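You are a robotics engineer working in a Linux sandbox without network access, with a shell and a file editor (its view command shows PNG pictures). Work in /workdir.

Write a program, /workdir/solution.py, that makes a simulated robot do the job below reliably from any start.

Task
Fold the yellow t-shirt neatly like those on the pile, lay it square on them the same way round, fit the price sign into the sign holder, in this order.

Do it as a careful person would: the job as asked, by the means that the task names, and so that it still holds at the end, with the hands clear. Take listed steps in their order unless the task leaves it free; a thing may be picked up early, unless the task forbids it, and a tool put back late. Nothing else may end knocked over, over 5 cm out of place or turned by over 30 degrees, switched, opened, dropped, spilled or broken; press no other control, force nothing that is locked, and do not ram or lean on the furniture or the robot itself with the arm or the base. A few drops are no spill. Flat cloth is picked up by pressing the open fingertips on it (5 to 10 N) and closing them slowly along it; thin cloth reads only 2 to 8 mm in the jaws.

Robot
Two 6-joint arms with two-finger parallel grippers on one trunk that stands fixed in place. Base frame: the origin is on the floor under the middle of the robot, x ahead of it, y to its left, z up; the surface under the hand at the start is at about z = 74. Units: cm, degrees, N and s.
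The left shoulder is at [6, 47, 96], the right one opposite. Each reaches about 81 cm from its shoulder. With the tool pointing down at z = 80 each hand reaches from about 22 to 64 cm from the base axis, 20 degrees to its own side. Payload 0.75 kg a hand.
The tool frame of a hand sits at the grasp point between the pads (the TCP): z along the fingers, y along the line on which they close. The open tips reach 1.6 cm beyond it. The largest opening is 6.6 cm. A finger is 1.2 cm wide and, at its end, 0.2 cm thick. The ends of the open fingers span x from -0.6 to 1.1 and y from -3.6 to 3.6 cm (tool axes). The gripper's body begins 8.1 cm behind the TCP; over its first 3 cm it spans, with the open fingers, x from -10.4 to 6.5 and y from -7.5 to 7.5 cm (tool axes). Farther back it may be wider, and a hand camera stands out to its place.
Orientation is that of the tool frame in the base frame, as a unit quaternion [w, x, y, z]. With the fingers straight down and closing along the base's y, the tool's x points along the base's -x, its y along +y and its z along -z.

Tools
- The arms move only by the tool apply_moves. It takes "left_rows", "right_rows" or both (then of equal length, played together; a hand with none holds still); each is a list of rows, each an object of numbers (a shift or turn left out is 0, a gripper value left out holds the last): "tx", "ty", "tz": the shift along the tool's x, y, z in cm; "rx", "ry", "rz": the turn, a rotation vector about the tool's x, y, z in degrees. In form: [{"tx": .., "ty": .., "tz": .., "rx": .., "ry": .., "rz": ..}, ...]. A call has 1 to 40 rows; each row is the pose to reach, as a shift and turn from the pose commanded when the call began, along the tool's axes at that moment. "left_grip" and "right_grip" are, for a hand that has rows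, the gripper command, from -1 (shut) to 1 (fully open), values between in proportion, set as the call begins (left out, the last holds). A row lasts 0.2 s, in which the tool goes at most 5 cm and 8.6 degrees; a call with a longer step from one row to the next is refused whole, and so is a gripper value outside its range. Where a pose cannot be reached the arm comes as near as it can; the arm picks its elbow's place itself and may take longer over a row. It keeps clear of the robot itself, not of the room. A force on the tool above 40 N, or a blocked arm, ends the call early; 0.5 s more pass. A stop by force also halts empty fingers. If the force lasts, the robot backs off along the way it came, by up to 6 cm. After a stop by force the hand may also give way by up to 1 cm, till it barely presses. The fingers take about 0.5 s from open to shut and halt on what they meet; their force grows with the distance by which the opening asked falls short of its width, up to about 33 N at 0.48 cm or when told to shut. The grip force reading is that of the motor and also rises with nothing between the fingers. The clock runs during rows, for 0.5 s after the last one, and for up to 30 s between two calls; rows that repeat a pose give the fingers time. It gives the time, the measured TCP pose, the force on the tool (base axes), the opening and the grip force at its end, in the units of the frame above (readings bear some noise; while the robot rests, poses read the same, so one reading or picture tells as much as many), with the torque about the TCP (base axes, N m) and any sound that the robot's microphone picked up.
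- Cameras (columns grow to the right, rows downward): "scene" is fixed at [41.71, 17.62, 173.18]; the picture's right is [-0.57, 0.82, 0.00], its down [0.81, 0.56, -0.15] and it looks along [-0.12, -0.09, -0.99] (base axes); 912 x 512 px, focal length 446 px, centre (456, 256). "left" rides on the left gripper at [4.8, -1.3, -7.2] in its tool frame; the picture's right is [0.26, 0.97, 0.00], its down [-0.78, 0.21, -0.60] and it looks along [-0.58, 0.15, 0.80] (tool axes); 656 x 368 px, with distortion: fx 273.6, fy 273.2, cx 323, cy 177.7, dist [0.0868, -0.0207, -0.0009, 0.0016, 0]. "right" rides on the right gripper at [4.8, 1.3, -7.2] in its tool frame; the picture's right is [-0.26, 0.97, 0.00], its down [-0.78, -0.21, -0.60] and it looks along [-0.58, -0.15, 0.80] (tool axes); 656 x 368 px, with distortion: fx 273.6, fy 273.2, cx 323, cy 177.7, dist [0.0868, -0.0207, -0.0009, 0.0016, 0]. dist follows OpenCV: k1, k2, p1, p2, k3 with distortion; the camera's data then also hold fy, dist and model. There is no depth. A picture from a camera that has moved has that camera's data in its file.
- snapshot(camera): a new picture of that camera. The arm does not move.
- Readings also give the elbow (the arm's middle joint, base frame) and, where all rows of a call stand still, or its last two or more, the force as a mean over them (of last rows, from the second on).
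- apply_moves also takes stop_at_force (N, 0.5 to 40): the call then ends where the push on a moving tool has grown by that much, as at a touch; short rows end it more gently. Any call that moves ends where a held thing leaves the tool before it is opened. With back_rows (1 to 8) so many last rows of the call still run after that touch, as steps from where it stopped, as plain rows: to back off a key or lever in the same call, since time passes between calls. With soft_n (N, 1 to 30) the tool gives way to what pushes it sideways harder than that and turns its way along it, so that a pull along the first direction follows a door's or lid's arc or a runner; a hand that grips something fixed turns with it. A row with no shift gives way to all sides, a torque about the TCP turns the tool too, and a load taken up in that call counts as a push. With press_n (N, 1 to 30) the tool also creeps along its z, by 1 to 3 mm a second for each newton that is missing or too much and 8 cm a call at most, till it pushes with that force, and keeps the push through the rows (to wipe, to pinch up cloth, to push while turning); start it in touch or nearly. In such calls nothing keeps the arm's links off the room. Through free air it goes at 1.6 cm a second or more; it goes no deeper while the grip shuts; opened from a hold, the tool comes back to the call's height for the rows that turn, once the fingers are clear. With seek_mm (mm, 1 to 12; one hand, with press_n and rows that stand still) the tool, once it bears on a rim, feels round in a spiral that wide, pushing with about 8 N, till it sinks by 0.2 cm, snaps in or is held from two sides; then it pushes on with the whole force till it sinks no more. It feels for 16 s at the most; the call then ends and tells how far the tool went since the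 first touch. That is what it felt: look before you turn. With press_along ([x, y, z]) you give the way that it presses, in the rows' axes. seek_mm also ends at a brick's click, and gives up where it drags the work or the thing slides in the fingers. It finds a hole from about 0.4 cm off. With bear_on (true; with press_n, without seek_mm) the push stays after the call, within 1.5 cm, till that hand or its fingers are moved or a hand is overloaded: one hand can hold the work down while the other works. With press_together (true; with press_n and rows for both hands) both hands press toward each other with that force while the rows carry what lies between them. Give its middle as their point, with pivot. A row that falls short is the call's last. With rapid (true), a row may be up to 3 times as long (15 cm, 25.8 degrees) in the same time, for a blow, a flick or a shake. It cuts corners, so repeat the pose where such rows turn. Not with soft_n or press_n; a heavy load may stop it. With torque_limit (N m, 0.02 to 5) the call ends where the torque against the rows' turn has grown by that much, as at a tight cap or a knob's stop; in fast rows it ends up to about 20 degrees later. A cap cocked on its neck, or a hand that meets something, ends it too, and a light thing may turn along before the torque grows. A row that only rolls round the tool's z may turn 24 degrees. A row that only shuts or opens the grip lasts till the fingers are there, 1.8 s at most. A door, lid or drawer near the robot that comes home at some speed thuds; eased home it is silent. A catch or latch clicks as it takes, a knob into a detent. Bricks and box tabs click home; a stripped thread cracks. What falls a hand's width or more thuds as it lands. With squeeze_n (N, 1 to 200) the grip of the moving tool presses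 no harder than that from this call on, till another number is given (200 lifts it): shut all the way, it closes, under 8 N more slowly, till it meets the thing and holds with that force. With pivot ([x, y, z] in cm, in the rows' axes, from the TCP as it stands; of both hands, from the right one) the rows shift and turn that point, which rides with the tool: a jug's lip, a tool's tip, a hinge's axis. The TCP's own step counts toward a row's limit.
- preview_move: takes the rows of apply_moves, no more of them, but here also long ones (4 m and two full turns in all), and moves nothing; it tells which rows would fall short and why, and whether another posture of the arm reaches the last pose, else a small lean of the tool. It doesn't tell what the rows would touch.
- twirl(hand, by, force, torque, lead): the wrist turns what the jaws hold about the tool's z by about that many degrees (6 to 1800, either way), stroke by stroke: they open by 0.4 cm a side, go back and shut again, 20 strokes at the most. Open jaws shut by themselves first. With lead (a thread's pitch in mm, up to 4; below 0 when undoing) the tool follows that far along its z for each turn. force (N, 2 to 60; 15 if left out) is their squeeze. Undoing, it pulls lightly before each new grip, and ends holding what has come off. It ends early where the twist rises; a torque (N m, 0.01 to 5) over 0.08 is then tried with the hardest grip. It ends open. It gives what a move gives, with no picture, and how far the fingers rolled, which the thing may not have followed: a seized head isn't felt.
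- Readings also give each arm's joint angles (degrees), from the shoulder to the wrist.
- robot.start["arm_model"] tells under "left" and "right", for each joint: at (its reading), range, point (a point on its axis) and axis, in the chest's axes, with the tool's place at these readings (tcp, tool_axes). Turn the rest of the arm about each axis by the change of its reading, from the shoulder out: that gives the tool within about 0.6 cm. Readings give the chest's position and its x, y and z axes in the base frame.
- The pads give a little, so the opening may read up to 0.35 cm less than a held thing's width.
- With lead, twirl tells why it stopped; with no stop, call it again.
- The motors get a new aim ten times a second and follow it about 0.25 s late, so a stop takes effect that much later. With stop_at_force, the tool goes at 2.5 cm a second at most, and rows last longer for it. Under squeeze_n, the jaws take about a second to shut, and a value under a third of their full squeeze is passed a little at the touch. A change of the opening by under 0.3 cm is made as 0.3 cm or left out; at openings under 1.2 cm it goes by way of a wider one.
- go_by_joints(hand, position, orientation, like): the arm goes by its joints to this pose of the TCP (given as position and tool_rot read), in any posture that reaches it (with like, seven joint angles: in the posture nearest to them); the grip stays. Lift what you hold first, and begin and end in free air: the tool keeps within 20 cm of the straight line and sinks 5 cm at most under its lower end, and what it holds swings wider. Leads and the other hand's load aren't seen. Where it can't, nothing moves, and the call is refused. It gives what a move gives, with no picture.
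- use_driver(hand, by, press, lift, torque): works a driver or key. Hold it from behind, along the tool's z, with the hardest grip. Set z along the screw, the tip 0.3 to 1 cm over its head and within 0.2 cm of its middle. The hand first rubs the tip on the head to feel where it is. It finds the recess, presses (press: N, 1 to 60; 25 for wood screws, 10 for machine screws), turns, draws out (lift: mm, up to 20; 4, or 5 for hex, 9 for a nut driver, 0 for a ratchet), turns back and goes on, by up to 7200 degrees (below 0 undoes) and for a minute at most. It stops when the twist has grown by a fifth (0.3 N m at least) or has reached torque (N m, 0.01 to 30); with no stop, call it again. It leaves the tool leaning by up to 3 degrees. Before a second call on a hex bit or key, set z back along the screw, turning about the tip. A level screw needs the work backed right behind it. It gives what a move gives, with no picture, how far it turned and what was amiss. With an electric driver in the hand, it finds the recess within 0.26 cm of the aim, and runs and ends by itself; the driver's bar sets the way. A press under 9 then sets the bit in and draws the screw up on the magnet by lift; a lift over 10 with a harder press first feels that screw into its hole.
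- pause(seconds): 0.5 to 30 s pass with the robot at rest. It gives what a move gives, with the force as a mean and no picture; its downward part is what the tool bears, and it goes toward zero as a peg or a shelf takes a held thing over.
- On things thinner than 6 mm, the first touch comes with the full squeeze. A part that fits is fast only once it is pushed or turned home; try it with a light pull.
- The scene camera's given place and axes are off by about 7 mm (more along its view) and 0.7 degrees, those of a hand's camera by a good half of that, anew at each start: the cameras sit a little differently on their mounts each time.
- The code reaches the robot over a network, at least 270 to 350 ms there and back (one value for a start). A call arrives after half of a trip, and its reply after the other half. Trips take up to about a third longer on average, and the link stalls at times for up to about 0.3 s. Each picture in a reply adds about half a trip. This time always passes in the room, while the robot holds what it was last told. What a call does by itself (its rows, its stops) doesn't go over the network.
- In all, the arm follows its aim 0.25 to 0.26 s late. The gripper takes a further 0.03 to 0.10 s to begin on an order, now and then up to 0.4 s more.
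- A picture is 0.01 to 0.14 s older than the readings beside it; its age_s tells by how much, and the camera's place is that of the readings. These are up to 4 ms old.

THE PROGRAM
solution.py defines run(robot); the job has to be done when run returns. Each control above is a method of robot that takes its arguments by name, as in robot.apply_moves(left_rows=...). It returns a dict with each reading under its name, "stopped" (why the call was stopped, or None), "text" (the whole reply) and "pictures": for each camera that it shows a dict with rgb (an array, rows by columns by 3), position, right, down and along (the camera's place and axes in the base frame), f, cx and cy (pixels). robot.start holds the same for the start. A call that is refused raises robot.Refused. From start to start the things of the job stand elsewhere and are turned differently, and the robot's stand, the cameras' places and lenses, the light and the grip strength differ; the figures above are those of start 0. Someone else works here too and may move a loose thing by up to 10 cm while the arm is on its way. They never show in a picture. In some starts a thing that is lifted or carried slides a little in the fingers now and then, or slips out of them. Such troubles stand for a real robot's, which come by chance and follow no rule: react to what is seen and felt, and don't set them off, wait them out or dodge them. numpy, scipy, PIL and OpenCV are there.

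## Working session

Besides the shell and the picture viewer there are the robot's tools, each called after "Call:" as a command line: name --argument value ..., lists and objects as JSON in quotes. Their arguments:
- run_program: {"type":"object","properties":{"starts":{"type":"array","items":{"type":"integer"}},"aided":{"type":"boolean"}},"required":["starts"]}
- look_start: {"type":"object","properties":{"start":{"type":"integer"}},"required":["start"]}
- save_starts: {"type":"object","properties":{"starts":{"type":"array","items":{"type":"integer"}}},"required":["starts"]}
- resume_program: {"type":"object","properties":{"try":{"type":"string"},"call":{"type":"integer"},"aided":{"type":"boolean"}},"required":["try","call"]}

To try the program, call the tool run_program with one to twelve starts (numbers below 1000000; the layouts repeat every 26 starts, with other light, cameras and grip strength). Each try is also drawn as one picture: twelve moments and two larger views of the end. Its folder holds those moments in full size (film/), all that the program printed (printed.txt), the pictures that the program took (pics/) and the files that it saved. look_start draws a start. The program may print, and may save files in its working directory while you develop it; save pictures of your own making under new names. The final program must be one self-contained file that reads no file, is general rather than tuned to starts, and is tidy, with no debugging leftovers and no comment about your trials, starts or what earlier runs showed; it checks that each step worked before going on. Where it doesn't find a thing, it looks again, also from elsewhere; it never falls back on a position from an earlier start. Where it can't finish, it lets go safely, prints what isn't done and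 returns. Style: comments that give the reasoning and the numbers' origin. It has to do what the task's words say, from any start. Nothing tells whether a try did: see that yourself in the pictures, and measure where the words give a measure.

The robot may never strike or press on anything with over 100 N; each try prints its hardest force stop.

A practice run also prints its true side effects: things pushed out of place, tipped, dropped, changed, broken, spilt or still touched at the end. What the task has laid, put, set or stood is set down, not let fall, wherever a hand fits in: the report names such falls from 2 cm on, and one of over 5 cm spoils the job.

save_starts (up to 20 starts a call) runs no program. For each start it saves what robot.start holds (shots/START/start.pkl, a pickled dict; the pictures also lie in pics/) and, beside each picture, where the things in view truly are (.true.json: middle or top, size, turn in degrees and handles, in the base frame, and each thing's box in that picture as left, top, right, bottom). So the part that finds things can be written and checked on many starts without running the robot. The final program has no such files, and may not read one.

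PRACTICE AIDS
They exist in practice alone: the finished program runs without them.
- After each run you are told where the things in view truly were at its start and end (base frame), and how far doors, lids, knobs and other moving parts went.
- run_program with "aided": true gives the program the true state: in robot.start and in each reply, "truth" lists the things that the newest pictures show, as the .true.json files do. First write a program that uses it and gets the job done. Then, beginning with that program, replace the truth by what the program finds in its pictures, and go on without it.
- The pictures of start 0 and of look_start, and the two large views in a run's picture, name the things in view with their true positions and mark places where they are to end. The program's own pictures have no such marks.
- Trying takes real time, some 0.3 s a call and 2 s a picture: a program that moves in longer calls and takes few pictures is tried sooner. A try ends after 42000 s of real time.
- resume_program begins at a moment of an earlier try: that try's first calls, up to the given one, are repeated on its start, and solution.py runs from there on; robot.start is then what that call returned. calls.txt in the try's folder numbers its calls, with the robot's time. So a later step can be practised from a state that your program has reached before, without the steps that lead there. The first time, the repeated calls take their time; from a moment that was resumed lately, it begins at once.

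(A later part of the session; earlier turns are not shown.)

```bash
cd /workdir && cat dev/lib2.py dev/plan.py dev/e11.py
```

```text
import numpy as np, cv2, time, pickle
from scipy.spatial.transform import Rotation as Rot
TABLE=74.0
SH={'left':np.array([6,47,96.]),'right':np.array([6,-47,96.])}
UP=np.array([0,0,1.]); A=lambda *a:np.array(a,float)
def unit(v):
    v=np.asarray(v,float); return v/np.linalg.norm(v)
def hdir(deg): return np.array([np.cos(np.radians(deg)),np.sin(np.radians(deg)),0])
def ang(v): return np.degrees(np.arctan2(v[1],v[0]))
def v3(p,z): return np.array([p[0],p[1],z],float)
def wrap(a): return (a+180)%360-180
def qrot(q): return Rot.from_quat([q[1],q[2],q[3],q[0]])
def frame(z,y):
    z=unit(z); y=np.asarray(y,float); y=unit(y-z*(y@z)); return Rot.from_matrix(np.stack([np.cross(y,z),y,z],1))
def aim(heading,tilt=0,roll=0):
    t=np.radians(tilt)
    return frame(hdir(heading)*np.sin(t)-UP*np.cos(t),hdir(heading+90))*Rot.from_euler('z',roll,degrees=True)
def bearing(h,p): return ang(np.asarray(p,float)[:2]-SH[h][:2])
def posture(h,p,R):
    """(reach margin cm, wrist bend deg, forearm roll deg)"""
    z=R.apply([0,0,1.]); d=np.asarray(p,float)-20*z-SH[h]; r=np.hypot(d[0],d[1]); D=np.linalg.norm(d)
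    m=60.59-D
    if np.degrees(np.arctan2(d[2],r))<8.75: m=30-np.hypot(r-30.23,d[2]-4.65)
    Dc=min(D,60.58); el=np.arctan2(d[2],r)+np.arccos(np.clip((30.59**2+Dc**2-900)/(61.18*Dc),-1,1))
    e=np.array([d[0]/r,d[1]/r,0]); f=unit(d-30.59*(e*np.cos(el)+UP*np.sin(el))); s=np.cross(UP,e); dn=np.cross(s,f)
    return m,np.degrees(np.arccos(np.clip(f@z,-1,1))),np.degrees(np.arctan2(z@s,z@dn))
def leaned(h,p,R,margin=1.2,lo=0):
    """R, tipped outward by the least angle that reaches p"""
    ax=hdir(bearing(h,p)-90); best=None
    for t in np.arange(lo,125,1.5):
        Q=Rot.from_rotvec(ax*np.radians(t))*R; m,q5,_=posture(h,p,Q)
        if q5>114: continue
        if m>=margin: return Q
        if best is None or m>best[0]: best=(m,Q)
    return best[1]
def held(h,p,heading=None,lo=0):
    """pose at p, tool's back toward heading (None: radial), least lean"""
    return np.array(p,float),leaned(h,p,aim(bearing(h,p) if heading is None else heading),lo=lo)
def level(h,p,closing,margin=1.2,z=TABLE):
    """both tips at one height, jaws closing about along the given heading; -> R, heading"""
    p=v3(p,z+1.4); best=None
    for d in (0,10,-10,20,-20,30,-30,45,-45,60,-60,75,-75,90):
        hd=closing+d-90
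        if abs(wrap(hd-bearing(h,p)))>90: hd+=180
        for t in np.arange(0,50,2.5):
            m,q5,_=posture(h,p,aim(hd,t))
            if m>=margin and q5>12: return aim(hd,t),hd
            if best is None or m>best[0]: best=(m,aim(hd,t),hd)
    return best[1:]
def slerp(R0,R1,f): return R0*Rot.from_rotvec((R0.inv()*R1).as_rotvec()*f)
def grip(w): return float(np.clip(w/3.3-1,-1,1))
class Bot:
    def __init__(s,robot):
        s.r=robot; s.last=robot.start; s.truth=robot.start.get('truth'); s.f=open('log.txt','w')
        s.cmd={h:s.pose(h) for h in SH}; s.n=0; s.t0=time.time(); s.pics=dict(robot.start.get('pictures',{}))
    def log(s,*a): print(*a,file=s.f,flush=True)
    def pose(s,h): return np.array(s.last[h+'_position'],float),qrot(s.last[h+'_tool_rot'])
    def took(s,res,tag='',hands=SH):
        s.last=L=res; s.n+=1
        if res.get('truth'): s.truth=res['truth']
        extra=[l for l in res['text'].split('\n') if l and not l.startswith(('clock','left_','right_','chest')) and 'joints allow' not in l]
        s.log(f"[{s.n} {tag} t={L['clock']} w={time.time()-s.t0:.0f}]",
          ' | '.join(f"{h[0]} {np.round(L[h+'_position'],1)} e{np.round(s.pose(h)[0]-s.cmd[h][0],1)} Fz{L[h+'_ft_force'][2]} o{L[h+'_opening']} g{L[h+'_grip_force']} q{np.round(L[h+'_joint angles'][4:]).astype(int)}" for h in hands),extra or '')
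        return res
    def path(s,paths,grips={},tag='',**kw):
        n=max(len(p) for p in paths.values())
        paths={h:list(p)+[p[-1]]*(n-len(p)) for h,p in paths.items()}
        for h,p in paths.items():
            m=min(posture(h,*q)[0] for q in p)
            if m<0: s.log('   REACH',tag,h,round(m,1))
        for i in range(0,n,40):
            a={}
            for h,p in paths.items():
                p0,R0=s.cmd[h]; rows=[]
                for q,R in p[i:i+40]:
                    t=R0.inv().apply(np.asarray(q,float)-p0); r=(R0.inv()*R).as_rotvec(degrees=True)
                    rows.append(dict(zip(('tx','ty','tz','rx','ry','rz'),map(float,np.round([*t,*r],3)))))
                a[h+'_rows']=rows
                if h in grips: a[h+'_grip']=float(grips[h])
            res=s.r.apply_moves(**a,**kw)
            for h,p in paths.items(): s.cmd[h]=(np.array(p[i:i+40][-1][0],float),p[i:i+40][-1][1])
            s.took(res,tag,paths); cut=res['stopped'] or 'out of reach' in res['text']
            for h in paths:
                if cut or 'press_n' in kw: s.cmd[h]=s.pose(h)
            if cut: return False
        return True
    def rows(s,ways,step=4.8,turn=8.3,hold=0):
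        def split(P,lean):
            out={h:[] for h in P}; cur=dict(s.cmd)
            for k in range(len(next(iter(P.values())))):
                n=max(1,int(np.ceil(max(max(np.linalg.norm(P[h][k][0]-cur[h][0])/step,np.degrees((cur[h][1].inv()*P[h][k][1]).magnitude())/turn) for h in P)-1e-6)))
                for h in P:
                    (p0,R0),(p,R)=cur[h],P[h][k]; cur[h]=P[h][k]
                    for j in range(1,n+1):
                        q=p0+(p-p0)*j/n; Q=slerp(R0,R,j/n)
                        out[h].append((q,leaned(h,q,Q,0.6) if lean and j<n and posture(h,q,Q)[0]<0.6 else Q))
            return out
        return {h:o+[o[-1]]*hold for h,o in split(split(ways,True),False).items()}
    def move(s,ways,grips={},step=4.8,turn=8.3,hold=0,**kw):
        for _ in range(2):
            if s.path(s.rows(ways,step,turn,hold),grips,**kw): return True
            ways={h:w[-1:] for h,w in ways.items()}
        return False
    def go(s,h,*way,w=None,**kw): return s.move({h:list(way)},{} if w is None else {h:grip(w)},**kw)
    def jaws(s,ws,**kw): return s.path({h:[s.cmd[h]] for h in ws},{h:grip(w) for h,w in ws.items()},**{'tag':'jaws',**kw})
    def snap(s,c='scene'):
        res=s.r.snapshot(camera=c); s.n+=1
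        if res.get('truth'): s.truth=res['truth']
        s.pics.update(res['pictures']); return res['pictures'][c]
    def thing(s,name): return [t for t in s.truth if t['name']==name]
    def shirt(s):
        t=s.thing('yellow t-shirt')
        if t: s.log('   SHIRT',t[0]['own_corners'],'neck',t[0]['neck'],'open',t[0]['lies_open'],'top',t[0]['top_z'])
        return t[0] if t else None
    def pinch(s,spots,width=4.0,z=TABLE,above=7,deep=0.9,over=2.5):
        """spots: hand -> (xy, closing heading)"""
        W={}; hd={}
        for h,(xy,closing) in spots.items():
            R,hd[h]=level(h,xy,closing,z=z); t=R.apply([0,0,1.]); p=v3(xy,z)-1.6*t+UP*0.5*np.hypot(*t[:2])
            W[h]=[(p+UP*above,leaned(h,p+UP*above,R)),(p+UP*over,leaned(h,p+UP*over,R,.6)),(p-UP*deep,R)]
        s.move({h:w[:2] for h,w in W.items()},{h:grip(width) for h in W},tag='over')
        e={h:s.pose(h)[0]-s.cmd[h][0] for h in W}
        s.move({h:[(w[2][0]-e[h],w[2][1])] for h,w in W.items()},tag='down')
        for _ in range(2):
            soft=[h for h in W if (s.pose(h)[0]-s.cmd[h][0]-e[h])[2]<0.65]
            if soft: s.move({h:[(s.cmd[h][0]-UP*.6,s.cmd[h][1])] for h in soft},tag='deeper')
        s.jaws({h:0 for h in W},tag='shut')
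        return hd
    def holding(s,hands=SH):
        if min(s.last[h+'_opening'] for h in hands)<.05: raise Exception('not holding')
    def carry(s,pts,hd,lo={},**kw):
        """pts: hand -> list of positions"""
        return s.move({h:[held(h,p,hd[h],lo.get(h,0)) for p in P] for h,P in pts.items()},**kw)
    def park(s,hands=SH,up=9):
        home={'left':(A(22,62,105),aim(30,10)),'right':(A(26,-22,105),aim(50,15))}
        s.move({h:[(s.cmd[h][0]+UP*up,leaned(h,s.cmd[h][0]+UP*up,s.cmd[h][1])),home[h]] for h in hands},tag='park')
        s.snap(); return s.shirt()
def run(robot):
    b=Bot(robot)
    try: main(b)
    except Exception as e:
        import traceback; b.log(traceback.format_exc()); print('EXC',repr(e)[:200])
def gfold(b,src,dst,closing=None,width=4.0,apex=1.0,endz=2.0,tilt=30,z=TABLE,h='left'):
    src=np.asarray(src,float)[:2]; dst=np.asarray(dst,float)[:2]; d=np.linalg.norm(dst-src); e=v3((dst-src)/d,0)
    b.pinch({h:(src,ang(e) if closing is None else closing)},width,z=z); R=b.cmd[h][1]
    W=[]; n=2*max(2,int(d/4.4)); ax=np.cross(UP,e)
    for k in range(1,n+1):
        f=k/n; zz=apex*d/2*(1-abs(2*f-1)); zz=max(zz,endz) if f>.5 else zz
        Q=Rot.from_rotvec(ax*np.radians(tilt*np.clip(2*f-1,0,1)))*R
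        tip=v3(src+(dst-src)*f,TABLE+zz); Q=leaned(h,tip,Q); W.append((tip-0.8*Q.apply([0,0,1.]),Q))
    b.go(h,*W,tag='fold')
    b.jaws({h:2.2})
    p=b.cmd[h][0]+e*1.5+UP*4; b.go(h,(p,leaned(h,p,b.cmd[h][1])))
CREASE=9.3; ALONG=17.5; HALF=21.5; PILE=78.2
def reach(z,tilt=None):
    """horizontal reach of the TCP at height z: at that tilt, or at the best one"""
    if tilt is None: return 30.23+np.sqrt(np.maximum(50.**2-(z-100.65)**2,0))
    t=np.radians(tilt); return 30.23+20*np.sin(t)+np.sqrt(np.maximum(900-(z+20*np.cos(t)-100.65)**2,0))
def dist(h,P): return np.hypot(P[...,0]-SH[h][0],P[...,1]-SH[h][1])
class Room:
    def __init__(s,holder,sign,pile,pu):
        s.holder=v3(holder,0); s.sign=v3(sign,0); s.pile=v3(pile,0); s.pu=pu; s.edge=holder[0]-8; s.left=holder[1]+58
    def outside(s,P,c,a,half):
        d=P-c; return np.maximum(np.abs(d@hdir(a))-half[0],np.abs(d@hdir(a+90))-half[1])
    def to_pile(s,P): return s.outside(P,s.pile,s.pu,(11.45,9.45))
    def to_holder(s,P): return s.outside(P,s.holder,0,(2.3,4.3))
    def to_sign(s,P): return np.linalg.norm(P-s.sign,axis=-1)-2.7
    def height(s,P,m=0.):
        return np.where(s.to_sign(P)<m,79.,np.where(s.to_pile(P)<m,PILE,np.where(s.to_holder(P)<m,76.5,TABLE)))
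    def ease(s,h,P):
        """cm of room to spare for a pinch at P (below 0: none)"""
        z=np.where(s.to_pile(P)<0,PILE,TABLE); d=dist(h,P); e=(P-v3(SH[h],0))/d[...,None]
        best=np.full(d.shape,-9.)
        for tilt in (0,20,30,40,45,50):
            t=np.radians(tilt); zt=z+1.6*np.cos(t)+.5*np.sin(t)
            m=reach(zt,tilt)+1.6*np.sin(t)-d-1.3
            for back in (8.1,11.1):
                C=P-e*((back+1.6)*np.sin(t)+6.5*np.cos(t)); low=zt+back*np.cos(t)-6.5*np.sin(t)
                m=np.where(low<s.height(C,2.5)+1,-9,m)
            best=np.maximum(best,m)
        return np.minimum.reduce([best,np.abs(s.to_pile(P))-3.5,s.to_holder(P)-4.5,s.to_sign(P)-8,P[...,0]-s.edge-3.5,d-24])
    def short(s,far,side,along=ALONG):
        near='left' if far=='right' else 'right'; u=hdir(s.pu); l=hdir(s.pu+90)*side; N=s.pile-u*11.45
        return max(dist(h,N+u*a+l*t)-1-reach(z) for h,a in ((far,along+1),(near,2)) for t,z in ((CREASE,82.5),(-CREASE,97.5)))
GRID=np.stack([*np.meshgrid(np.arange(24,76,.5),np.arange(-20,50,.5),indexing='ij'),np.zeros((104,140))],-1).reshape(-1,3)
def plan_double(room,far,side):
    near='left' if far=='right' else 'right'; eb=room.ease(near,GRID); B=GRID[eb>0]; eb=eb[eb>0]; best=(1e9,)
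    for a in range(-85,86,5):
        u=hdir(a); l=hdir(a+90); Ap=B+u*ALONG; F=B-l*side*CREASE
        m=np.minimum(eb,room.ease(far,Ap))
        for h,t in (('right',-14),('left',14)):
            Q=F+l*t; m=np.minimum.reduce([m,reach(room.height(Q,3)+5)-dist(h,Q),reach(98)-dist(h,Q+u*HALF)+2,Q[:,0]-room.edge+5,room.to_sign(Q)-10])
        O=np.stack([F+u*i+l*j for i in (0,7,14,21) for j in ((-15,-8,0,8,15) if i in(0,21) else (-23,-15,-8,0,8,15,23))])
        m=np.minimum.reduce([m,room.to_sign(O).min(0)-3,room.left-O[...,1].max(0)])
        cost=-3*np.minimum(m,1.5)+100*(m<0)+6*(room.to_pile(O)<0).mean(0)+2*(room.to_holder(O).min(0)<2)+12*(O[...,0]<room.edge).mean(0)+abs(a-room.pu)/40+1.5*(room.to_pile(Ap)<0)+3*(room.to_pile(B)<0)
        k=cost.argmin()
        if cost[k]<best[0]: best=(cost[k],F[k],a,m[k])
    return best
def plan_flat(room):
    e=room.ease('right',GRID); ok=(e>0)&(room.to_pile(GRID)>0); Q=GRID[ok]; e=e[ok]; best=(1e9,)
    for a in range(-75,21,5):
        u=hdir(a); l=hdir(a+90); H=Q+l*14-u*20.3
        O=np.stack([H+u*i+l*j for i in (0,7,14,21) for j in (-15.5,-8,0,8,15.5)]); T=H+u*30-l*22.5
        m=np.minimum.reduce([e,room.to_pile(O).min(0)-1,room.to_holder(O).min(0)-1,room.left-O[...,1].max(0),reach(107)-1-dist('right',H-l*22.5),room.to_sign(T)-8,O[...,0].min(0)-room.edge+8,reach(82)-dist('left',H+u*30+l*22.5),room.ease('left',Q+l*28)])
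        cost=-3*np.minimum(m,2)+100*(m<0)+.5*np.maximum(room.edge-O[...,0].min(0),0)+abs(a)/30
        k=cost.argmin()
        if cost[k]<best[0]: best=(cost[k],H[k],a,m[k])
    return best
def pinch(b,spots,width=4.0,above=7,force=6):
    """spots: hand -> (point on the surface, closing heading)"""
    W={}; hd={}
    for h,(p,closing) in spots.items():
        R,hd[h]=level(h,p,closing,margin=1.,z=p[2]); t=R.apply([0,0,1.]); q=p-1.6*t+UP*0.5*np.hypot(*t[:2])
        W[h]=[(q+UP*k,leaned(h,q+UP*k,R,.6)) for k in (above,2.4,.7)]
    b.move({h:w[:2] for h,w in W.items()},{h:grip(width) for h in W},tag='over')
    e={h:b.pose(h)[0]-b.cmd[h][0] for h in W}
    b.move({h:[(w[2][0]-e[h]*A(1,1,0)-UP*.4,w[2][1])] for h,w in W.items()},step=.8,tag='down')
    for h in W:
        kw=dict(press_n=force,press_along=[float(x) for x in b.cmd[h][1].inv().apply(-UP)])
        b.path({h:[b.cmd[h]]*5},tag='press',**kw)
        b.path({h:[b.cmd[h]]},{h:-1},tag='shut',**kw)
    b.holding(W)
    return hd
def spread(b,room):
    hx,hy=room.holder[:2]
    t=b.shirt(); o=np.array(t['own_corners']); c=np.array(t['centre'])
    e=room.ease('right',GRID); k=(np.linalg.norm(GRID-A(hx+3,min(hy+24,16),0),axis=1)+100*(room.to_pile(GRID)<0)-5*np.minimum(e,2.5)).argmin(); T=GRID[k][:2]; a=ang(o[2]-c); b.log('T',T,e[k])
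    p=v3(c,77); _,R=held('left',p)
    b.move({'right':[(A(26,-22,105),aim(50,15))],'left':[(p+UP*14,leaned('left',p+UP*14,R))]})
    b.go('left',(p,R),tag='in'); b.jaws({'left':1.4})
    q=v3(T-11.0*hdir(-100)[:2],77.5); RT=Rot.from_euler('z',-100-a,degrees=True)*aim(bearing('left',p),0)
    b.go('left',(q,RT),tag='slide'); b.jaws({'left':4.3})
    t=b.park(['left'],14); o=np.array(t['own_corners']); c=np.array(t['centre'])
    pr=o[2][:2]-unit((o[2]-c)[:2])*0.8; d=unit((o[3]-c)[:2]); pl=o[3][:2]+d*0.2
    b.move({'right':[held('right',v3(pr,92))],'left':[held('left',v3(pl,92))]})
    pinch(b,{'right':(v3(pr,74.2),bearing('right',pr)+90),'left':(v3(pl,74.2),ang(d)+90)})
    hd={'left':None,'right':None}; S=22.3
    b.move({'right':[held('right',A(42,8,z),lo=15) for z in (84,92,99)],'left':[held('left',A(44,22,110),lo=20),held('left',A(43,19,125),lo=50),held('left',A(42,16,139),lo=84)]},hold=2,tag='hang'); b.holding()
    b.path({h:[(b.cmd[h][0]+A(dx,0,0),leaned(h,b.cmd[h][0]+A(dx,0,0),b.cmd[h][1])) for dx in (4,6,2,-3,-6,-2,3,6,2,0,0,0)] for h in SH},tag='shake',rapid=True)
    _,H,U,m=plan_flat(room); u=hdir(U); l=hdir(U+90); b.log('flat',H,U,m)
    def at(s,z): return H+u*s-l*S+UP*max(z,83),H+u*s+l*S+UP*z
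    b.move({'right':[held('right',A(40,4,108),lo=15),held('right',at(2,116)[0],lo=15)],'left':[held('left',A(50,33,132),lo=66),held('left',at(2,115)[1],lo=20)]},hold=3,tag='level'); b.holding()
    P=[at(s,z) for s,z in [(0,109),(0,107.5),(6,104),(26,84),(29,81)]]
    b.carry({'right':[p[0] for p in P],'left':[p[1] for p in P]},hd,lo={'right':15},step=3,tag='layfwd'); b.holding()
    b.jaws({h:4 for h in SH})
    return b.park(),U
def double(b,room,t,far,side):
    o=np.array(t['own_corners']); o[:,2]=0; l=unit(o[0]-o[1]); u=A(l[1],-l[0],0); w=np.linalg.norm(o[0]-o[1]); b.log('hem',w,ang(u))
    if w<27: raise Exception('hem short')
    Q=(o[0]+o[1])/2+u*20.3+UP*74.2; S=13.8; P={'right':Q-l*S,'left':Q+l*S}
    b.move({h:[held(h,v3(P[h],90))] for h in SH})
    hd=pinch(b,{h:(P[h],ang(u)) for h in SH},3.5); a0=ang(u)
    _,F,U,m=plan_double(room,far,side); u=hdir(U); l=hdir(U+90); b.log('double',F,U,m)
    def go(P,**kw):
        b.move({'right':[held('right',v3(c-hdir(k+90)*S,z),lo=15) for c,k,z in P],'left':[held('left',v3(c+hdir(k+90)*S,z),hd['left']+k-a0) for c,k,z in P]},**kw)
    z0=float(room.height(np.stack([F+l*S,F-l*S]),3).max()); z1=float(room.height(np.stack([F+u*20+l*j for j in(-9,0,9)])).mean())
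    go([(Q+hdir(a0)*3,a0,88),(Q+hdir(a0)*6,a0,105)],step=3.5,tag='up')
    go([(F+u*22,U,z1+28)],step=3.5,hold=3,tag='over'); b.holding(); b.snap(); b.shirt()
    go([(F+u*22,U,z1+23.5),(F+u*2,U,z0+5.5),(F,U,z0+4)],step=2.5,tag='layback')
    F=v3((b.pose('left')[0]+b.pose('right')[0])/2,0)
    b.jaws({h:3.5 for h in SH})
    return b.park(),F,U
def place(b,room,t,F,U,far,side):
    near='left' if far=='right' else 'right'; n=v3(t['neck'],0); u=hdir(U); l=hdir(U+90); b.log('neck',(n-F)@u,(n-F)@l,'hem',[np.round([(v3(c,0)-F)@u,(v3(c,0)-F)@l],1) for c in t['own_corners']])
    P={near:F+l*side*CREASE+u*1.5,far:F+u*ALONG+l*((n-F)@l+side*CREASE)}
    P={h:v3(p,float(room.height(p))+.4) for h,p in P.items()}
    b.move({h:[held(h,v3(P[h],92))] for h in SH})
    pinch(b,{h:(P[h],U+bearing(h,room.pile)+90-room.pu) for h in SH},4)
    span=np.linalg.norm((P[far]-P[near])[:2]); u1=hdir(room.pu); l1=hdir(room.pu+90)*side; N=room.pile-u1*9.7; B=v3(P[near],0)
    def pose(h,p,k):
        hd=bearing(h,p); s=1 if h=='right' else -1
        if h==far and s*wrap(hd-k)<40:
            for d in (40,35,30,25,20):
                q=held(h,p,k+s*d,lo=15)
                if s*wrap(hd-k)<d and posture(h,*q)[0]>.5 and 0: return q
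        return held(h,p,lo=15)
    def go(W,**kw): return b.move({near:[pose(near,v3(c,z),k) for c,k,z in W],far:[pose(far,v3(c+hdir(k)*span,z),k) for c,k,z in W]},**kw)
    a0=ang(P[far]-P[near]); a=room.pu
    go([(B-l*side*1,a0,86),(B-l*side*5,a0,100),(B-l*side*2,(a0+a)/2,117)],step=3.5,tag='up'); b.holding()
    go([(N+l1*5,a,117)],step=3,hold=4,tag='over'); b.holding(); b.snap(); b.shirt()
    go([(N+l1*5.5,a,PILE+34.5),(N+l1*1,a,PILE+30.5),(N-l1*10.5,a,PILE+19.5)],step=2.5,tag='lay1'); b.snap(); b.shirt()
    go([(N+l1*7,a,PILE+5),(N+l1*9.5,a,PILE+4)],step=2.5,tag='lay2')
    b.jaws({h:2.5 for h in SH}); b.park()
def main(b):
    pile=max(b.thing('folded yellow t-shirt'),key=lambda t:t['centre'][2])
    room=Room(b.thing('sign holder')[0]['top'],b.thing('price sign')[0]['centre'],pile['centre'],pile['yaw']+90)
    far,side=min((('left',-1),('right',-1),('right',1)),key=lambda k:room.short(*k)+(k[1]>0)*2); b.log(far,side,room.short(far,side))
    t,U=spread(b,room); t,F,U=double(b,room,t,far,side); place(b,room,t,F,U,far,side)
```

```bash
cd /workdir && cat dev/e14.py dev/mock.py dev/v1.py dev/lay.py dev/plantest.py dev/shift.py dev/tops.py dev/rows.py
```

```text
def tip(h,p,lo=20):
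    q=np.array(p,float)
    for _ in range(3):
        _,R=radial(h,q,lo); q=p-TIP*R.apply(UP)
    return q,R
def main(robot):
    b=Arms(robot); snap=lambda c:robot.snapshot(camera=c)['pictures'][c]
    b.park(); v=View(snap('scene'))
    sg=TRUTH['price sign'][0]; H=vec(*TRUTH['sign holder'][0]['top']); h='right'
    def pile(g):
        v=View(snap('scene')); p=fit(v,PILE_LOOK,[Place(g.origin+vec(i,j,0),g.heading+k) for i in(-3,0,3) for j in (-3,0,3) for k in (-12,0,12)],(2,1,.5)); log('PILE',p,PILE_LOOK[0].match(v,p,.5)); return p
    hp=fit(v,HOLDER_LOOK,[Place(H+vec(i,j,0),90) for i in range(-3,4) for j in range(-3,4)],(.8,.4)); off=at(H,0)-hp.origin; log('off',off)
    P=fit(v,PILE_LOOK,[Place(vec(i,j,0),k) for i in range(48,72,2) for j in range(-22,14,2) for k in range(-30,31,10)],(2,1,.5)); log('PILE',P,PILE_LOOK[0].match(v,P,.5))
    # calibration poses
    for i,(pl,pr,t) in enumerate([(vec(6,27,10),vec(6,8,10),60),(vec(18,22,12),vec(14,-2,10),60),(vec(4,20,8),vec(3,-1,10),45)]):
        W={'left':at(H,74)+pl,'right':at(H,74)+pr}
        if i==0:
            for k in HANDS: b.approach(k,radial(k,at(W[k],98),40))
        b.move({k:[radial(k,W[k],t)] for k in HANDS},{k:0 for k in HANDS},hold=2); snap('scene')
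    b.park(['left'])
    c=vec(*sg['centre']); hd=nearest_turn(sg['yaw'],bearing(h,c)+20)
    tilt=next(t for t in range(0,45,5) if posture(h,at(H,84),aim(90,t))[0]>1); R=aim(hd,tilt); log('tilt',tilt,hd)
    def settle(p,R,n=3):
        b.go(h,(p,R),step=2)
        for _ in range(n):
            e=p-b.pose(h)[0]
            if np.linalg.norm(e)<.12: break
            b.go(h,(b.aimed[h][0]+e*.8,R),hold=1)
    b.go(h,radial(h,at(b.aimed[h][0],92),20),leaned(h,at(c,92),R),jaws=4)
    settle(at(c,83)-way(hd)*2,R); snap(h)
    settle(at(c,81.5),R); snap(h)
    settle(at(c,78.6),R); snap(h); b.set_jaws({h:0},squeeze_n=15); z0=b.pose(h)[0][2]
    G=aim(90,tilt)
    b.go(h,(at(c,85),R),(at(H,85),G))
    for d in (vec(-3.5,-1.5,0),vec(3.5,-1.5,0),vec(0,-3,0)): settle(at(H,z0+4)+d,G,1); snap(h)
    s=TRUTH['price sign'][0]; G=Rot.from_euler('z',90-nearest_turn(s['yaw'],90),degrees=True)*G
    settle(at(H,z0+3),G); snap(h); s=TRUTH['price sign'][0]
    settle(b.pose(h)[0]+at(H,79.1)-vec(*s['centre'])+vec(.2,.2,0),G); snap(h)
    b.play({h:[b.aimed[h]]*10},seek_mm=6,**b.pressing(h,8)); snap(h); log('seated?',b.pose(h)[0][2]-z0)
    b.set_jaws({h:3},squeeze_n=200); b.go(h,(b.aimed[h][0]+UP*5,G)); snap(h); b.park([h]); snap('scene')
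    def squeeze(P0,P1,s,together):
        def pos(f,w,z):
            Q=Place(P0.origin+(P1.origin-P0.origin)*f+off,P0.heading+(P1.heading-P0.heading)*f)
            return {h:tip(h,Q(s,k*w,z)) for h,k in (('left',1),('right',-1))}
        J=lambda *L:{h:[x[h] for x in L] for h in HANDS}
        for k in HANDS: b.approach(k,radial(k,at(pos(0,13,90)[k][0],96),20))
        b.move(J(pos(0,12,88),pos(0,12,77.5)),{h:0 for h in HANDS})
        e={h:b.lag(h) for h in HANDS}
        E=lambda W:{h:[(p-e[h]*UP,R) for p,R in w] for h,w in W.items()}
        b.move(E(J(pos(0,12,75.3))),step=1.2)
        kw=dict(press_n=5,press_together=True) if together else {}
        w=9.6 if together else 8.2
        b.move(E(J(pos(0,w,75.3))),step=.8)
        if together: b.play({h:[b.aimed[h]]*6 for h in HANDS},**kw)
        snap('scene')
        b.move(E(J(*[pos(f,w,75.3) for f in np.arange(1,9)/8])),step=1.2,**kw); snap('right')
        b.move(E(J(pos(1,12,75.5),pos(1,13,85))),step=2); b.park()
    s=-7 if P.origin[1]>-10 else -9
    P1=Place(P.origin+vec(-3,0,0),P.heading-25); log('WANT',P1); squeeze(P,P1,s,True); P1=pile(P1)
    squeeze(P1,P,s,False); P2=pile(P)
    h='left' if P.origin[1]>0 else 'right'; c=P2(-4,0,78.2)+off
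    b.approach(h,radial(h,at(c,96))); b.go(h,tip(h,c+UP*1.5))
    b.play({h:[b.aimed[h]]*8},**b.pressing(h,5))
    b.go(h,(b.aimed[h][0]-vec(3,0,0),b.aimed[h][1]),step=.6,**b.pressing(h,5)); b.go(h,leaned(h,b.aimed[h][0]+UP*8,b.aimed[h][1])); snap(h); b.park([h]); pile(P2)
"""kinematic dry run of solution.py: catches code errors and over-long rows"""
import sys,os,json,pickle,runpy,copy,numpy as np
from scipy.spatial.transform import Rotation as Rot
class Refused(Exception): pass
class Mock:
    Refused=Refused
    def __init__(s,n):
        s.start=pickle.load(open(f'/workdir/shots/{n}/start.pkl','rb')); T={}
        for c in ('scene','left','right'):
            for t in json.load(open(f'/workdir/shots/{n}/pics/000_{c}.true.json'))['things']: T[(t['name'],str(t.get('centre')))]=t
        s.start['truth']=list(T.values()); s.st={k:v for k,v in s.start.items() if k not in('pictures','arm_model')}; s.st['text']=''
    def apply_moves(s,**k):
        st=s.st=dict(s.st); f=3 if k.get('rapid') else 1; L=set()
        for h in('left','right'):
            if h+'_rows' not in k: continue
            rows=k[h+'_rows']; assert 1<=len(rows)<=40; L.add(len(rows))
            q=st[h+'_tool_rot']; R=Rot.from_quat([*q[1:],q[0]]); t0=np.zeros(3); r0=Rot.identity()
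            for r in rows:
                t=np.array([r.get(a,0) for a in('tx','ty','tz')]); rr=Rot.from_rotvec([r.get(a,0) for a in('rx','ry','rz')],degrees=True)
                assert np.linalg.norm(t-t0)<=5*f+1e-3,('step',h,t-t0); assert np.degrees((r0.inv()*rr).magnitude())<=8.6*f+1e-3,('turn',h,np.degrees((r0.inv()*rr).magnitude()))
                t0,r0=t,rr
            st[h+'_position']=np.round(np.array(st[h+'_position'])+R.apply(t0),2).tolist(); q=(R*r0).as_quat(); st[h+'_tool_rot']=[q[3],*q[:3]]
            if h+'_grip' in k: assert -1<=k[h+'_grip']<=1; st[h+'_opening']=round(max(.3,(k[h+'_grip']+1)*3.3),2)
        assert len(L)==1; st['clock']=round(st['clock']+L.pop()*.2+.9,1)
        return dict(st,pictures={})
    def snapshot(s,camera): return dict(s.st,pictures={camera:s.start['pictures'][camera]})
    def go_by_joints(s,hand,position,orientation,like):
        s.st=dict(s.st); s.st[hand+'_position']=position; s.st[hand+'_tool_rot']=orientation; return dict(s.st,pictures={})
    def pause(s,seconds): return dict(s.st,pictures={})
if __name__=='__main__':
    os.makedirs('/tmp/mock',exist_ok=True); os.chdir('/tmp/mock')
    for n in sys.argv[1:]:
        m=Mock(int(n)); runpy.run_path('/workdir/solution.py')['run'](m)
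        print(n,'ok',m.st['clock'],[l.strip() for l in open('log.txt') if 'REACH' in l or 'Error' in l] if os.path.exists('log.txt') else '')
import sys; sys.path.insert(0,'/workdir/dev')
from tops import load,montage; from lay import things
for f in ('p1','p3'): exec(open(f'/workdir/src/{f}.py').read())
import glob
pile=Outline(box(22.9,18.9),74.5,77.8,'cloth'); hol=Outline(box(7.7,3.9),74,76,'holder',spacing=.25)
P=[];Hs=[]
def own(p,pl,z,a,b,s):
    X,Y=np.meshgrid(np.arange(a,-a,-1/s),np.arange(b,-b,-1/s),indexing='ij'); v=View(p)
    uv=v.project(pl.to_base(np.stack([X,Y,X*0+z],-1))).astype(np.float32); return cv2.remap(p['rgb'],uv[...,0],uv[...,1],cv2.INTER_CUBIC).astype(float)
for n in range(46):
    p=load(f'/workdir/shots/{n}/pics/000_scene.png'); v=View(p); T=things(n); g=lambda s:[t for t in T if t['name']==s]
    h=g('sign holder')[0]['top']; pl=hol.fit(v,[Place(vec(*h)+vec(i,j,0),90) for i in range(-3,4) for j in range(-3,4)],(.8,.4)); q=np.nanmean(hol.contrast(v,pl,.4))
    out='%2d holder %s %.1f q%.2f'%(n,np.round(pl.origin[:2]-h[:2],1),pl.heading-90,q)
    if q>.6: Hs.append(own(p,pl,76,6,4,30))
    if g('folded yellow t-shirt'):
        t=max(g('folded yellow t-shirt'),key=lambda t:t['centre'][2]); pp=pile.fit(v,[Place(t['centre'],t['yaw']+90)],(2,1,.5)); c=pile.contrast(v,pp,.5)
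        out+=' pile %s %.1f q%.2f seen%.2f'%(np.round(pp.origin[:2]-t['centre'][:2],1),pp.heading-t['yaw']-90,np.nanmean(c),np.mean(~np.isnan(c)))
        if np.mean(c)>.33: P.append(own(p,pp,78.2,15,13,15))
    pass
a=np.median(P,0).astype(np.uint8)[...,::-1].copy(); b=np.median(Hs,0).astype(np.uint8)[...,::-1].copy()
cv2.rectangle(a,(int((13-9.45)*15),int((15-11.45)*15)),(int((13+9.45)*15),int((15+11.45)*15)),(0,0,255)); cv2.rectangle(b,(int((4-1.95)*30),int((6-3.85)*30)),(int((4+1.95)*30),int((6+3.85)*30)),(255,255,255)); cv2.rectangle(b,(int((4-.75)*30),int((6-2.65)*30)),(int((4+.75)*30),int((6+2.65)*30)),(255,255,255))
print(len(P),len(Hs)); cv2.imwrite('/workdir/view/a.jpg',montage([a,b],2))
import json,numpy as np
def things(n):
    T={}
    for c in ('scene','left','right'):
        for t in json.load(open(f'/workdir/shots/{n}/pics/000_{c}.true.json'))['things']: T[(t['name'],str(t.get('centre')),str(t.get('top')))]=t
    return list(T.values())
if __name__=='__main__':
  for n in range(26):
    T=things(n); g=lambda s:[t for t in T if t['name']==s]
    if not g('folded yellow t-shirt'): print(n,'no pile in view',g('sign holder')[:1]); continue
    p=max(g('folded yellow t-shirt'),key=lambda t:t['centre'][2]); h=g('sign holder'); s=g('price sign'); y=g('yellow t-shirt')[0]
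    a=np.radians(p['yaw']+90); u=np.array([np.cos(a),np.sin(a)]); l=np.array([-u[1],u[0]]); c=np.array(p['centre'][:2])
    d=lambda q,sh:np.linalg.norm(q-[6,sh])
    C=lambda i,j:c+u*11.45*i+l*9.45*j
    o=np.array(y['own_corners']); 
    print(n,'H',h[0]['top'][:2] if h else None,'S',s[0]['centre'][:2] if s else None,'P',c,round(p['yaw']+90),'heap',y['centre'][:2],round(np.degrees(np.arctan2(*(o[2]-o[3])[1::-1]))),
      'L:nl%.0f fl%.0f c%.0f R:nr%.0f fr%.0f c%.0f'%(d(C(-1,1),47),d(C(1,1),47),d(c,47),d(C(-1,-1),-47),d(C(1,-1),-47),d(c,-47)),'leftedge %.0f'%max(C(1,1)[1],C(-1,1)[1]))
  print(things(0))
import sys; sys.path.insert(0,'/workdir/dev')
exec(open('/workdir/dev/lib2.py').read()); exec(open('/workdir/dev/plan.py').read())
from lay import things
EYE={12:((62,-4),19,(42.5,-20.5)),15:((68,7),-20,(52,-11.2)),23:((66,-11),4,(47,-19)),25:((63,-2),25,(46,-17.5))}
def room(n):
    T=things(n); g=lambda s:[t for t in T if t['name']==s]
    if n in EYE: c,a,sg=EYE[n]
    else:
        p=max(g('folded yellow t-shirt'),key=lambda t:t['centre'][2]); c=p['centre']; a=p['yaw']+90; sg=g('price sign')[0]['centre']
    return Room(g('sign holder')[0]['top'],sg,c,a)
if __name__=='__main__':
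  for n in range(26):
    r=room(n); f=plan_flat(r); out='%2d flat %5.1f %s %3d m%.1f |'%(n,f[0],np.round(f[1][:2]),f[2],f[3])
    for far,side in (('left',-1),('right',-1),('right',1),('left',1)):
        sh=r.short(far,side)
        if sh<5:
            d=plan_double(r,far,side); out+=' %s%+d short %.1f cost %.1f %s u%d |'%(far[0],side,sh,d[0],np.round(d[1][:2]),d[2])
    print(out)
import sys; sys.path.insert(0,'/workdir/dev')
from plantest import *
import copy
def short(c,a,far,side):
    near='left' if far=='right' else 'right'; u=hdir(a); l=hdir(a+90)*side; N=c-u*11.45
    return max(dist(h,N+u*k+l*t)+1.0-reach(z)-.8 for h,k in ((far,18.5),(near,2.5)) for t,z in ((9.3,82.5),(-10,97.5),(5,116)))
def clear(r):
    C=np.array([r.pile+hdir(r.pu)*11.45*i+hdir(r.pu+90)*9.45*j for i in(-1,1) for j in (-1,1)])
    H=np.array([r.holder+A(2.3*i,4.3*j,0) for i in(-1,1) for j in (-1,0,1)])
    return min(r.to_holder(C).min(),r.to_pile(H).min(),r.to_pile(r.sign)-3,C[:,1].min()-(r.holder[1]-18)+1)
for n in range(26):
    r=room(n); out='%2d H%s P%s %3d'%(n,r.holder[:2],np.round(r.pile[:2]),r.pu)
    for far,side in (('left',-1),('right',-1),('right',1)):
        best=(99,)
        for dx in np.arange(-12,3,1.):
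          for dy in np.arange(-14,15,1.):
            if np.hypot(dx,dy)>best[0]: continue
            for da in (0,-8,8,-16,16):
                q=copy.copy(r); q.pile=r.pile+A(dx,dy,0); q.pu=r.pu+da; c=np.hypot(dx,dy)+abs(da)/16
                if c<best[0] and short(q.pile,q.pu,far,side)<0 and (c==0 or clear(q)>.7): best=(c,dx,dy,da,q)
        if best[0]<99:
            d=plan_double(best[4],far,side); out+=' | %s%+d (%3d,%3d,%3d) %4.1f D%5.1f u%3d'%(far[0],side,*best[1:4],np.hypot(*best[1:3]),d[0],d[2])
        else: out+=' | none'+' '*33
    print(out)
"""tops.py runprefix "[idx]" scale [x0 x1 y0 y1] [cols]: rectified scene pictures of runs -> view/a.jpg (one column per run)"""
import sys,glob,json,re; sys.path.insert(0,'/workdir/dev')
from mont import *; from geo import *
def load(f):
    p=json.load(open(f[:-4]+'.json')); p['rgb']=cv2.imread(f)[...,::-1].copy(); return p
if __name__=='__main__':
    sel=eval(sys.argv[2]); s=float(sys.argv[3]); x0,x1,y0,y1=map(float,sys.argv[4:8]) if len(sys.argv)>7 else (18,72,-8,62)
    L=[]
    for r in sorted(glob.glob(f'/workdir/runs/{sys.argv[1]}*')):
        fs=sorted(glob.glob(r+'/pics/*_scene.png'))
        for i in sel:
            if -len(fs)<=i<len(fs): L.append((grid(top(load(fs[i]),75,x0,x1,y0,y1,s),x1,y1,s)[...,::-1],r.split('_')[-1][5:]+':%d'%i))
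            else: L.append((np.zeros((4,4,3),np.uint8),''))
    n=int(sys.argv[8]) if len(sys.argv)>8 else max(1,int(1750/((y1-y0)*s))//len(sel))*len(sel)
    cv2.imwrite('/workdir/view/a.jpg',montage([a for a,_ in L],min(n,len(L)),None,[b for _,b in L]))
"""rows.py run "starts" "[idx]" scale x0 x1 y0 y1 -> view/a.jpg, one row per start"""
import sys,glob; sys.path.insert(0,'/workdir/dev')
from tops import *
run=sys.argv[1]; sel=eval(sys.argv[3]); s=float(sys.argv[4]); x0,x1,y0,y1=map(float,sys.argv[5:9]); L=[]
for n in sys.argv[2].split():
    fs=sorted(glob.glob(f'/workdir/runs/{run}_start{n}/pics/*_scene.png'))
    for i in sel:
        L.append((grid(top(load(fs[i]),76,x0,x1,y0,y1,s),x1,y1,s)[...,::-1],n+':%d'%i) if -len(fs)<=i<len(fs) else (np.zeros((4,4,3),np.uint8),''))
cv2.imwrite('/workdir/view/a.jpg',montage([a for a,_ in L],int(sys.argv[9]) if len(sys.argv)>9 else len(sel),None,[b for _,b in L]))
```

```bash
cd /workdir && python3 dev/lay.py | head -27 | cut -c1-170; python3 dev/rows.py 016 "24 22 10" "[0,1,2,4,-1]" 4.2 18 82 -25 55; ls runs/016_start24/pics runs/016_start24; cat dev/geo.py | head -40
```

```text
0 H [33.5, 1.0] S [32.0, -7.2] P [50.3  3.6] 4 heap [47.8, 38.2] -53 L:nl47 fl64 c62 R:nr52 fr70 c67 leftedge 14
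1 H [38.5, -4.0] S [40.5, -13.0] P [57.2 -1.8] 14 heap [54.6, 22.5] -84 L:nl57 fl70 c71 R:nr54 fr75 c68 leftedge 10
2 H [33.5, -19.0] S [37.7, -30.6] P [ 55.6 -19.7] 2 heap [53.9, 14.6] -52 L:nl69 fl83 c83 R:nr42 fr64 c57 leftedge -10
3 H [38.5, -14.0] S [35.1, -24.3] P [ 55.4 -16.3] 18 heap [61.9, 24.0] -74 L:nl68 fl77 c80 R:nr45 fr68 c58 leftedge -4
4 H [38.5, 6.0] S [39.5, -7.9] P [66.2 11.5] 4 heap [59.2, 42.2] -54 L:nl55 fl75 c70 R:nr69 fr88 c84 leftedge 22
5 H [38.5, 1.0] S [45.0, -11.0] P [58.   4.3] 1 heap [53.8, 39.2] -36 L:nl52 fl71 c67 R:nr58 fr76 c73 leftedge 14
6 H [38.5, -4.0] S [36.8, -11.0] P [57.5  2.2] 0 heap [59.9, 24.5] -67 L:nl53 fl72 c68 R:nr56 fr74 c71 leftedge 12
7 H [38.5, -14.0] S [34.3, -19.8] P [ 59.7 -13. ] -18 heap [61.1, 19.9] -53 L:nl66 fl87 c81 R:nr49 fr65 c64 leftedge -0
8 H [33.5, -14.0] S [31.2, -22.5] P [ 50.3 -16.3] 16 heap [55.2, 25.8] -54 L:nl65 fl73 c77 R:nr40 fr63 c54 leftedge -4
9 H [38.5, -4.0] S [34.7, -17.1] P [59.9 -8. ] 8 heap [61.3, 32.9] -59 L:nl63 fl78 c77 R:nr52 fr74 c67 leftedge 3
10 H [38.5, -4.0] S [38.0, -10.9] P [55.5 -2.1] 22 heap [62.5, 32.0] -52 L:nl57 fl67 c70 R:nr53 fr75 c67 leftedge 11
11 H [38.5, -4.0] S [38.1, -16.8] P [57.9 -4. ] 2 heap [52.9, 33.4] -48 L:nl58 fl75 c73 R:nr53 fr72 c67 leftedge 6
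12 no pile in view [{'name': 'sign holder', 'top': [33.5, -9.0, 74.6], 'size': [5.3, 1.5], 'yaw': -90.0}]
13 H [38.5, -4.0] S [45.5, -14.4] P [59.1  3.4] -26 heap [61.2, 29.7] -72 L:nl56 fl79 c69 R:nr61 fr70 c73 leftedge 17
14 H [38.5, -4.0] S [39.0, -18.4] P [59.  -2.6] -9 heap [52.5, 30.1] -82 L:nl58 fl78 c73 R:nr55 fr71 c69 leftedge 9
15 no pile in view [{'name': 'sign holder', 'top': [38.5, 1.0, 74.6], 'size': [5.3, 1.5], 'yaw': -90.0}]
16 H [33.5, 1.0] S [32.4, -7.5] P [56.  -2.8] -1 heap [57.1, 33.7] -43 L:nl56 fl74 c71 R:nr52 fr70 c67 leftedge 7
17 H [43.5, -4.0] S [47.5, -8.2] P [65.8 -3.8] -5 heap [64.7, 35.2] -36 L:nl64 fl84 c78 R:nr59 fr78 c74 leftedge 7
18 H [43.5, 1.0] S [50.3, -12.3] P [65.9  6.9] -19 heap [56.0, 39.6] -58 L:nl59 fl82 c72 R:nr67 fr79 c81 leftedge 20
19 H [38.5, -14.0] S [34.6, -15.6] P [ 57.4 -16. ] 7 heap [60.5, 17.1] -63 L:nl67 fl81 c81 R:nr46 fr68 c60 leftedge -5
20 H [33.5, -9.0] S [40.7, -16.9] P [64.8 -2.3] 17 heap [58.6, 23.7] -76 L:nl63 fl76 c77 R:nr60 fr82 c74 leftedge 10
21 H [38.5, -4.0] S [38.9, -13.5] P [57.  -1.8] -12 heap [55.0, 35.1] -57 L:nl56 fl77 c71 R:nr54 fr69 c68 leftedge 10
22 H [38.5, -4.0] S [34.7, -16.5] P [60.7 -5.4] -7 heap [62.4, 34.2] -81 L:nl61 fl81 c76 R:nr54 fr72 c69 leftedge 5
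23 no pile in view [{'name': 'sign holder', 'top': [43.5, -9.0, 74.6], 'size': [5.3, 1.5], 'yaw': -90.0}]
24 H [33.5, 1.0] S [44.4, -10.8] P [55.8  6. ] 2 heap [50.4, 37.1] -69 L:nl50 fl68 c65 R:nr58 fr76 c73 leftedge 16
25 no pile in view [{'name': 'sign holder', 'top': [43.5, -4.0, 74.6], 'size': [5.3, 1.5], 'yaw': -90.0}]
[{'name': 'yellow t-shirt', 'centre': [47.8, 38.2, 77.2], 'corners': [[54.5, 27.4, 74.6], [53.1, 44.3, 79.8], [39.2, 46.8, 74.4], [39.1, 34.4, 75.3]], 'top_z': 84.4, 'own
runs/016_start24:
calls.txt
film
film.png
log.txt
pics
printed.txt
solution.py

runs/016_start24/pics:
000_left.json
000_left.png
000_right.json
000_right.png
000_scene.json
000_scene.png
009_scene.json
009_scene.png
029_scene.json
029_scene.png
042_scene.json
042_scene.png
047_scene.json
047_scene.png
061_scene.json
061_scene.png
063_scene.json
063_scene.png
069_scene.json
069_scene.png
import numpy as np, cv2
def project(p,P):
    P=np.asarray(P,float); d=P-np.asarray(p['position'])
    z=d@np.asarray(p['along']); x=d@np.asarray(p['right'])/z; y=d@np.asarray(p['down'])/z
    if 'dist' in p:
        k1,k2,p1,p2,k3=p['dist']; r2=np.minimum(x*x+y*y,3.0); g=1+k1*r2+k2*r2*r2+k3*r2**3
        x,y=x*g+2*p1*x*y+p2*(r2+2*x*x), y*g+p1*(r2+2*y*y)+2*p2*x*y
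    u=p['f']*x+p['cx']; v=p.get('fy',p['f'])*y+p['cy']
    return np.stack([np.where(z>0,u,-1e4),np.where(z>0,v,-1e4)],-1)
def top(p,z=74,x0=15,x1=105,y0=-40,y1=85,s=6):
    X,Y=np.meshgrid(x1-np.arange(int((x1-x0)*s))/s,y1-np.arange(int((y1-y0)*s))/s,indexing='ij')
    uv=project(p,np.stack([X,Y,np.full_like(X,z)],-1)).astype(np.float32)
    return cv2.remap(p['rgb'],uv[...,0],uv[...,1],cv2.INTER_CUBIC)
def grid(im,x1=105,y1=85,s=6,step=10):
    im=im.copy(); H,W=im.shape[:2]
    for x in range(-100,200,step):
        r=int((x1-x)*s)
        if 0<=r<H: cv2.line(im,(0,r),(12,r),(255,255,255),1); cv2.putText(im,str(x),(14,r+4),0,0.4,(255,255,255),1)
        for y in range(-100,200,step):
            c=int((y1-y)*s)
            if 0<=r<H and 0<=c<W: cv2.circle(im,(c,r),1,(255,255,255),-1)
    for y in range(-100,200,step):
        c=int((y1-y)*s)
        if 0<=c<W: cv2.putText(im,str(y),(c-8,H-5),0,0.4,(255,255,255),1)
    return im
```

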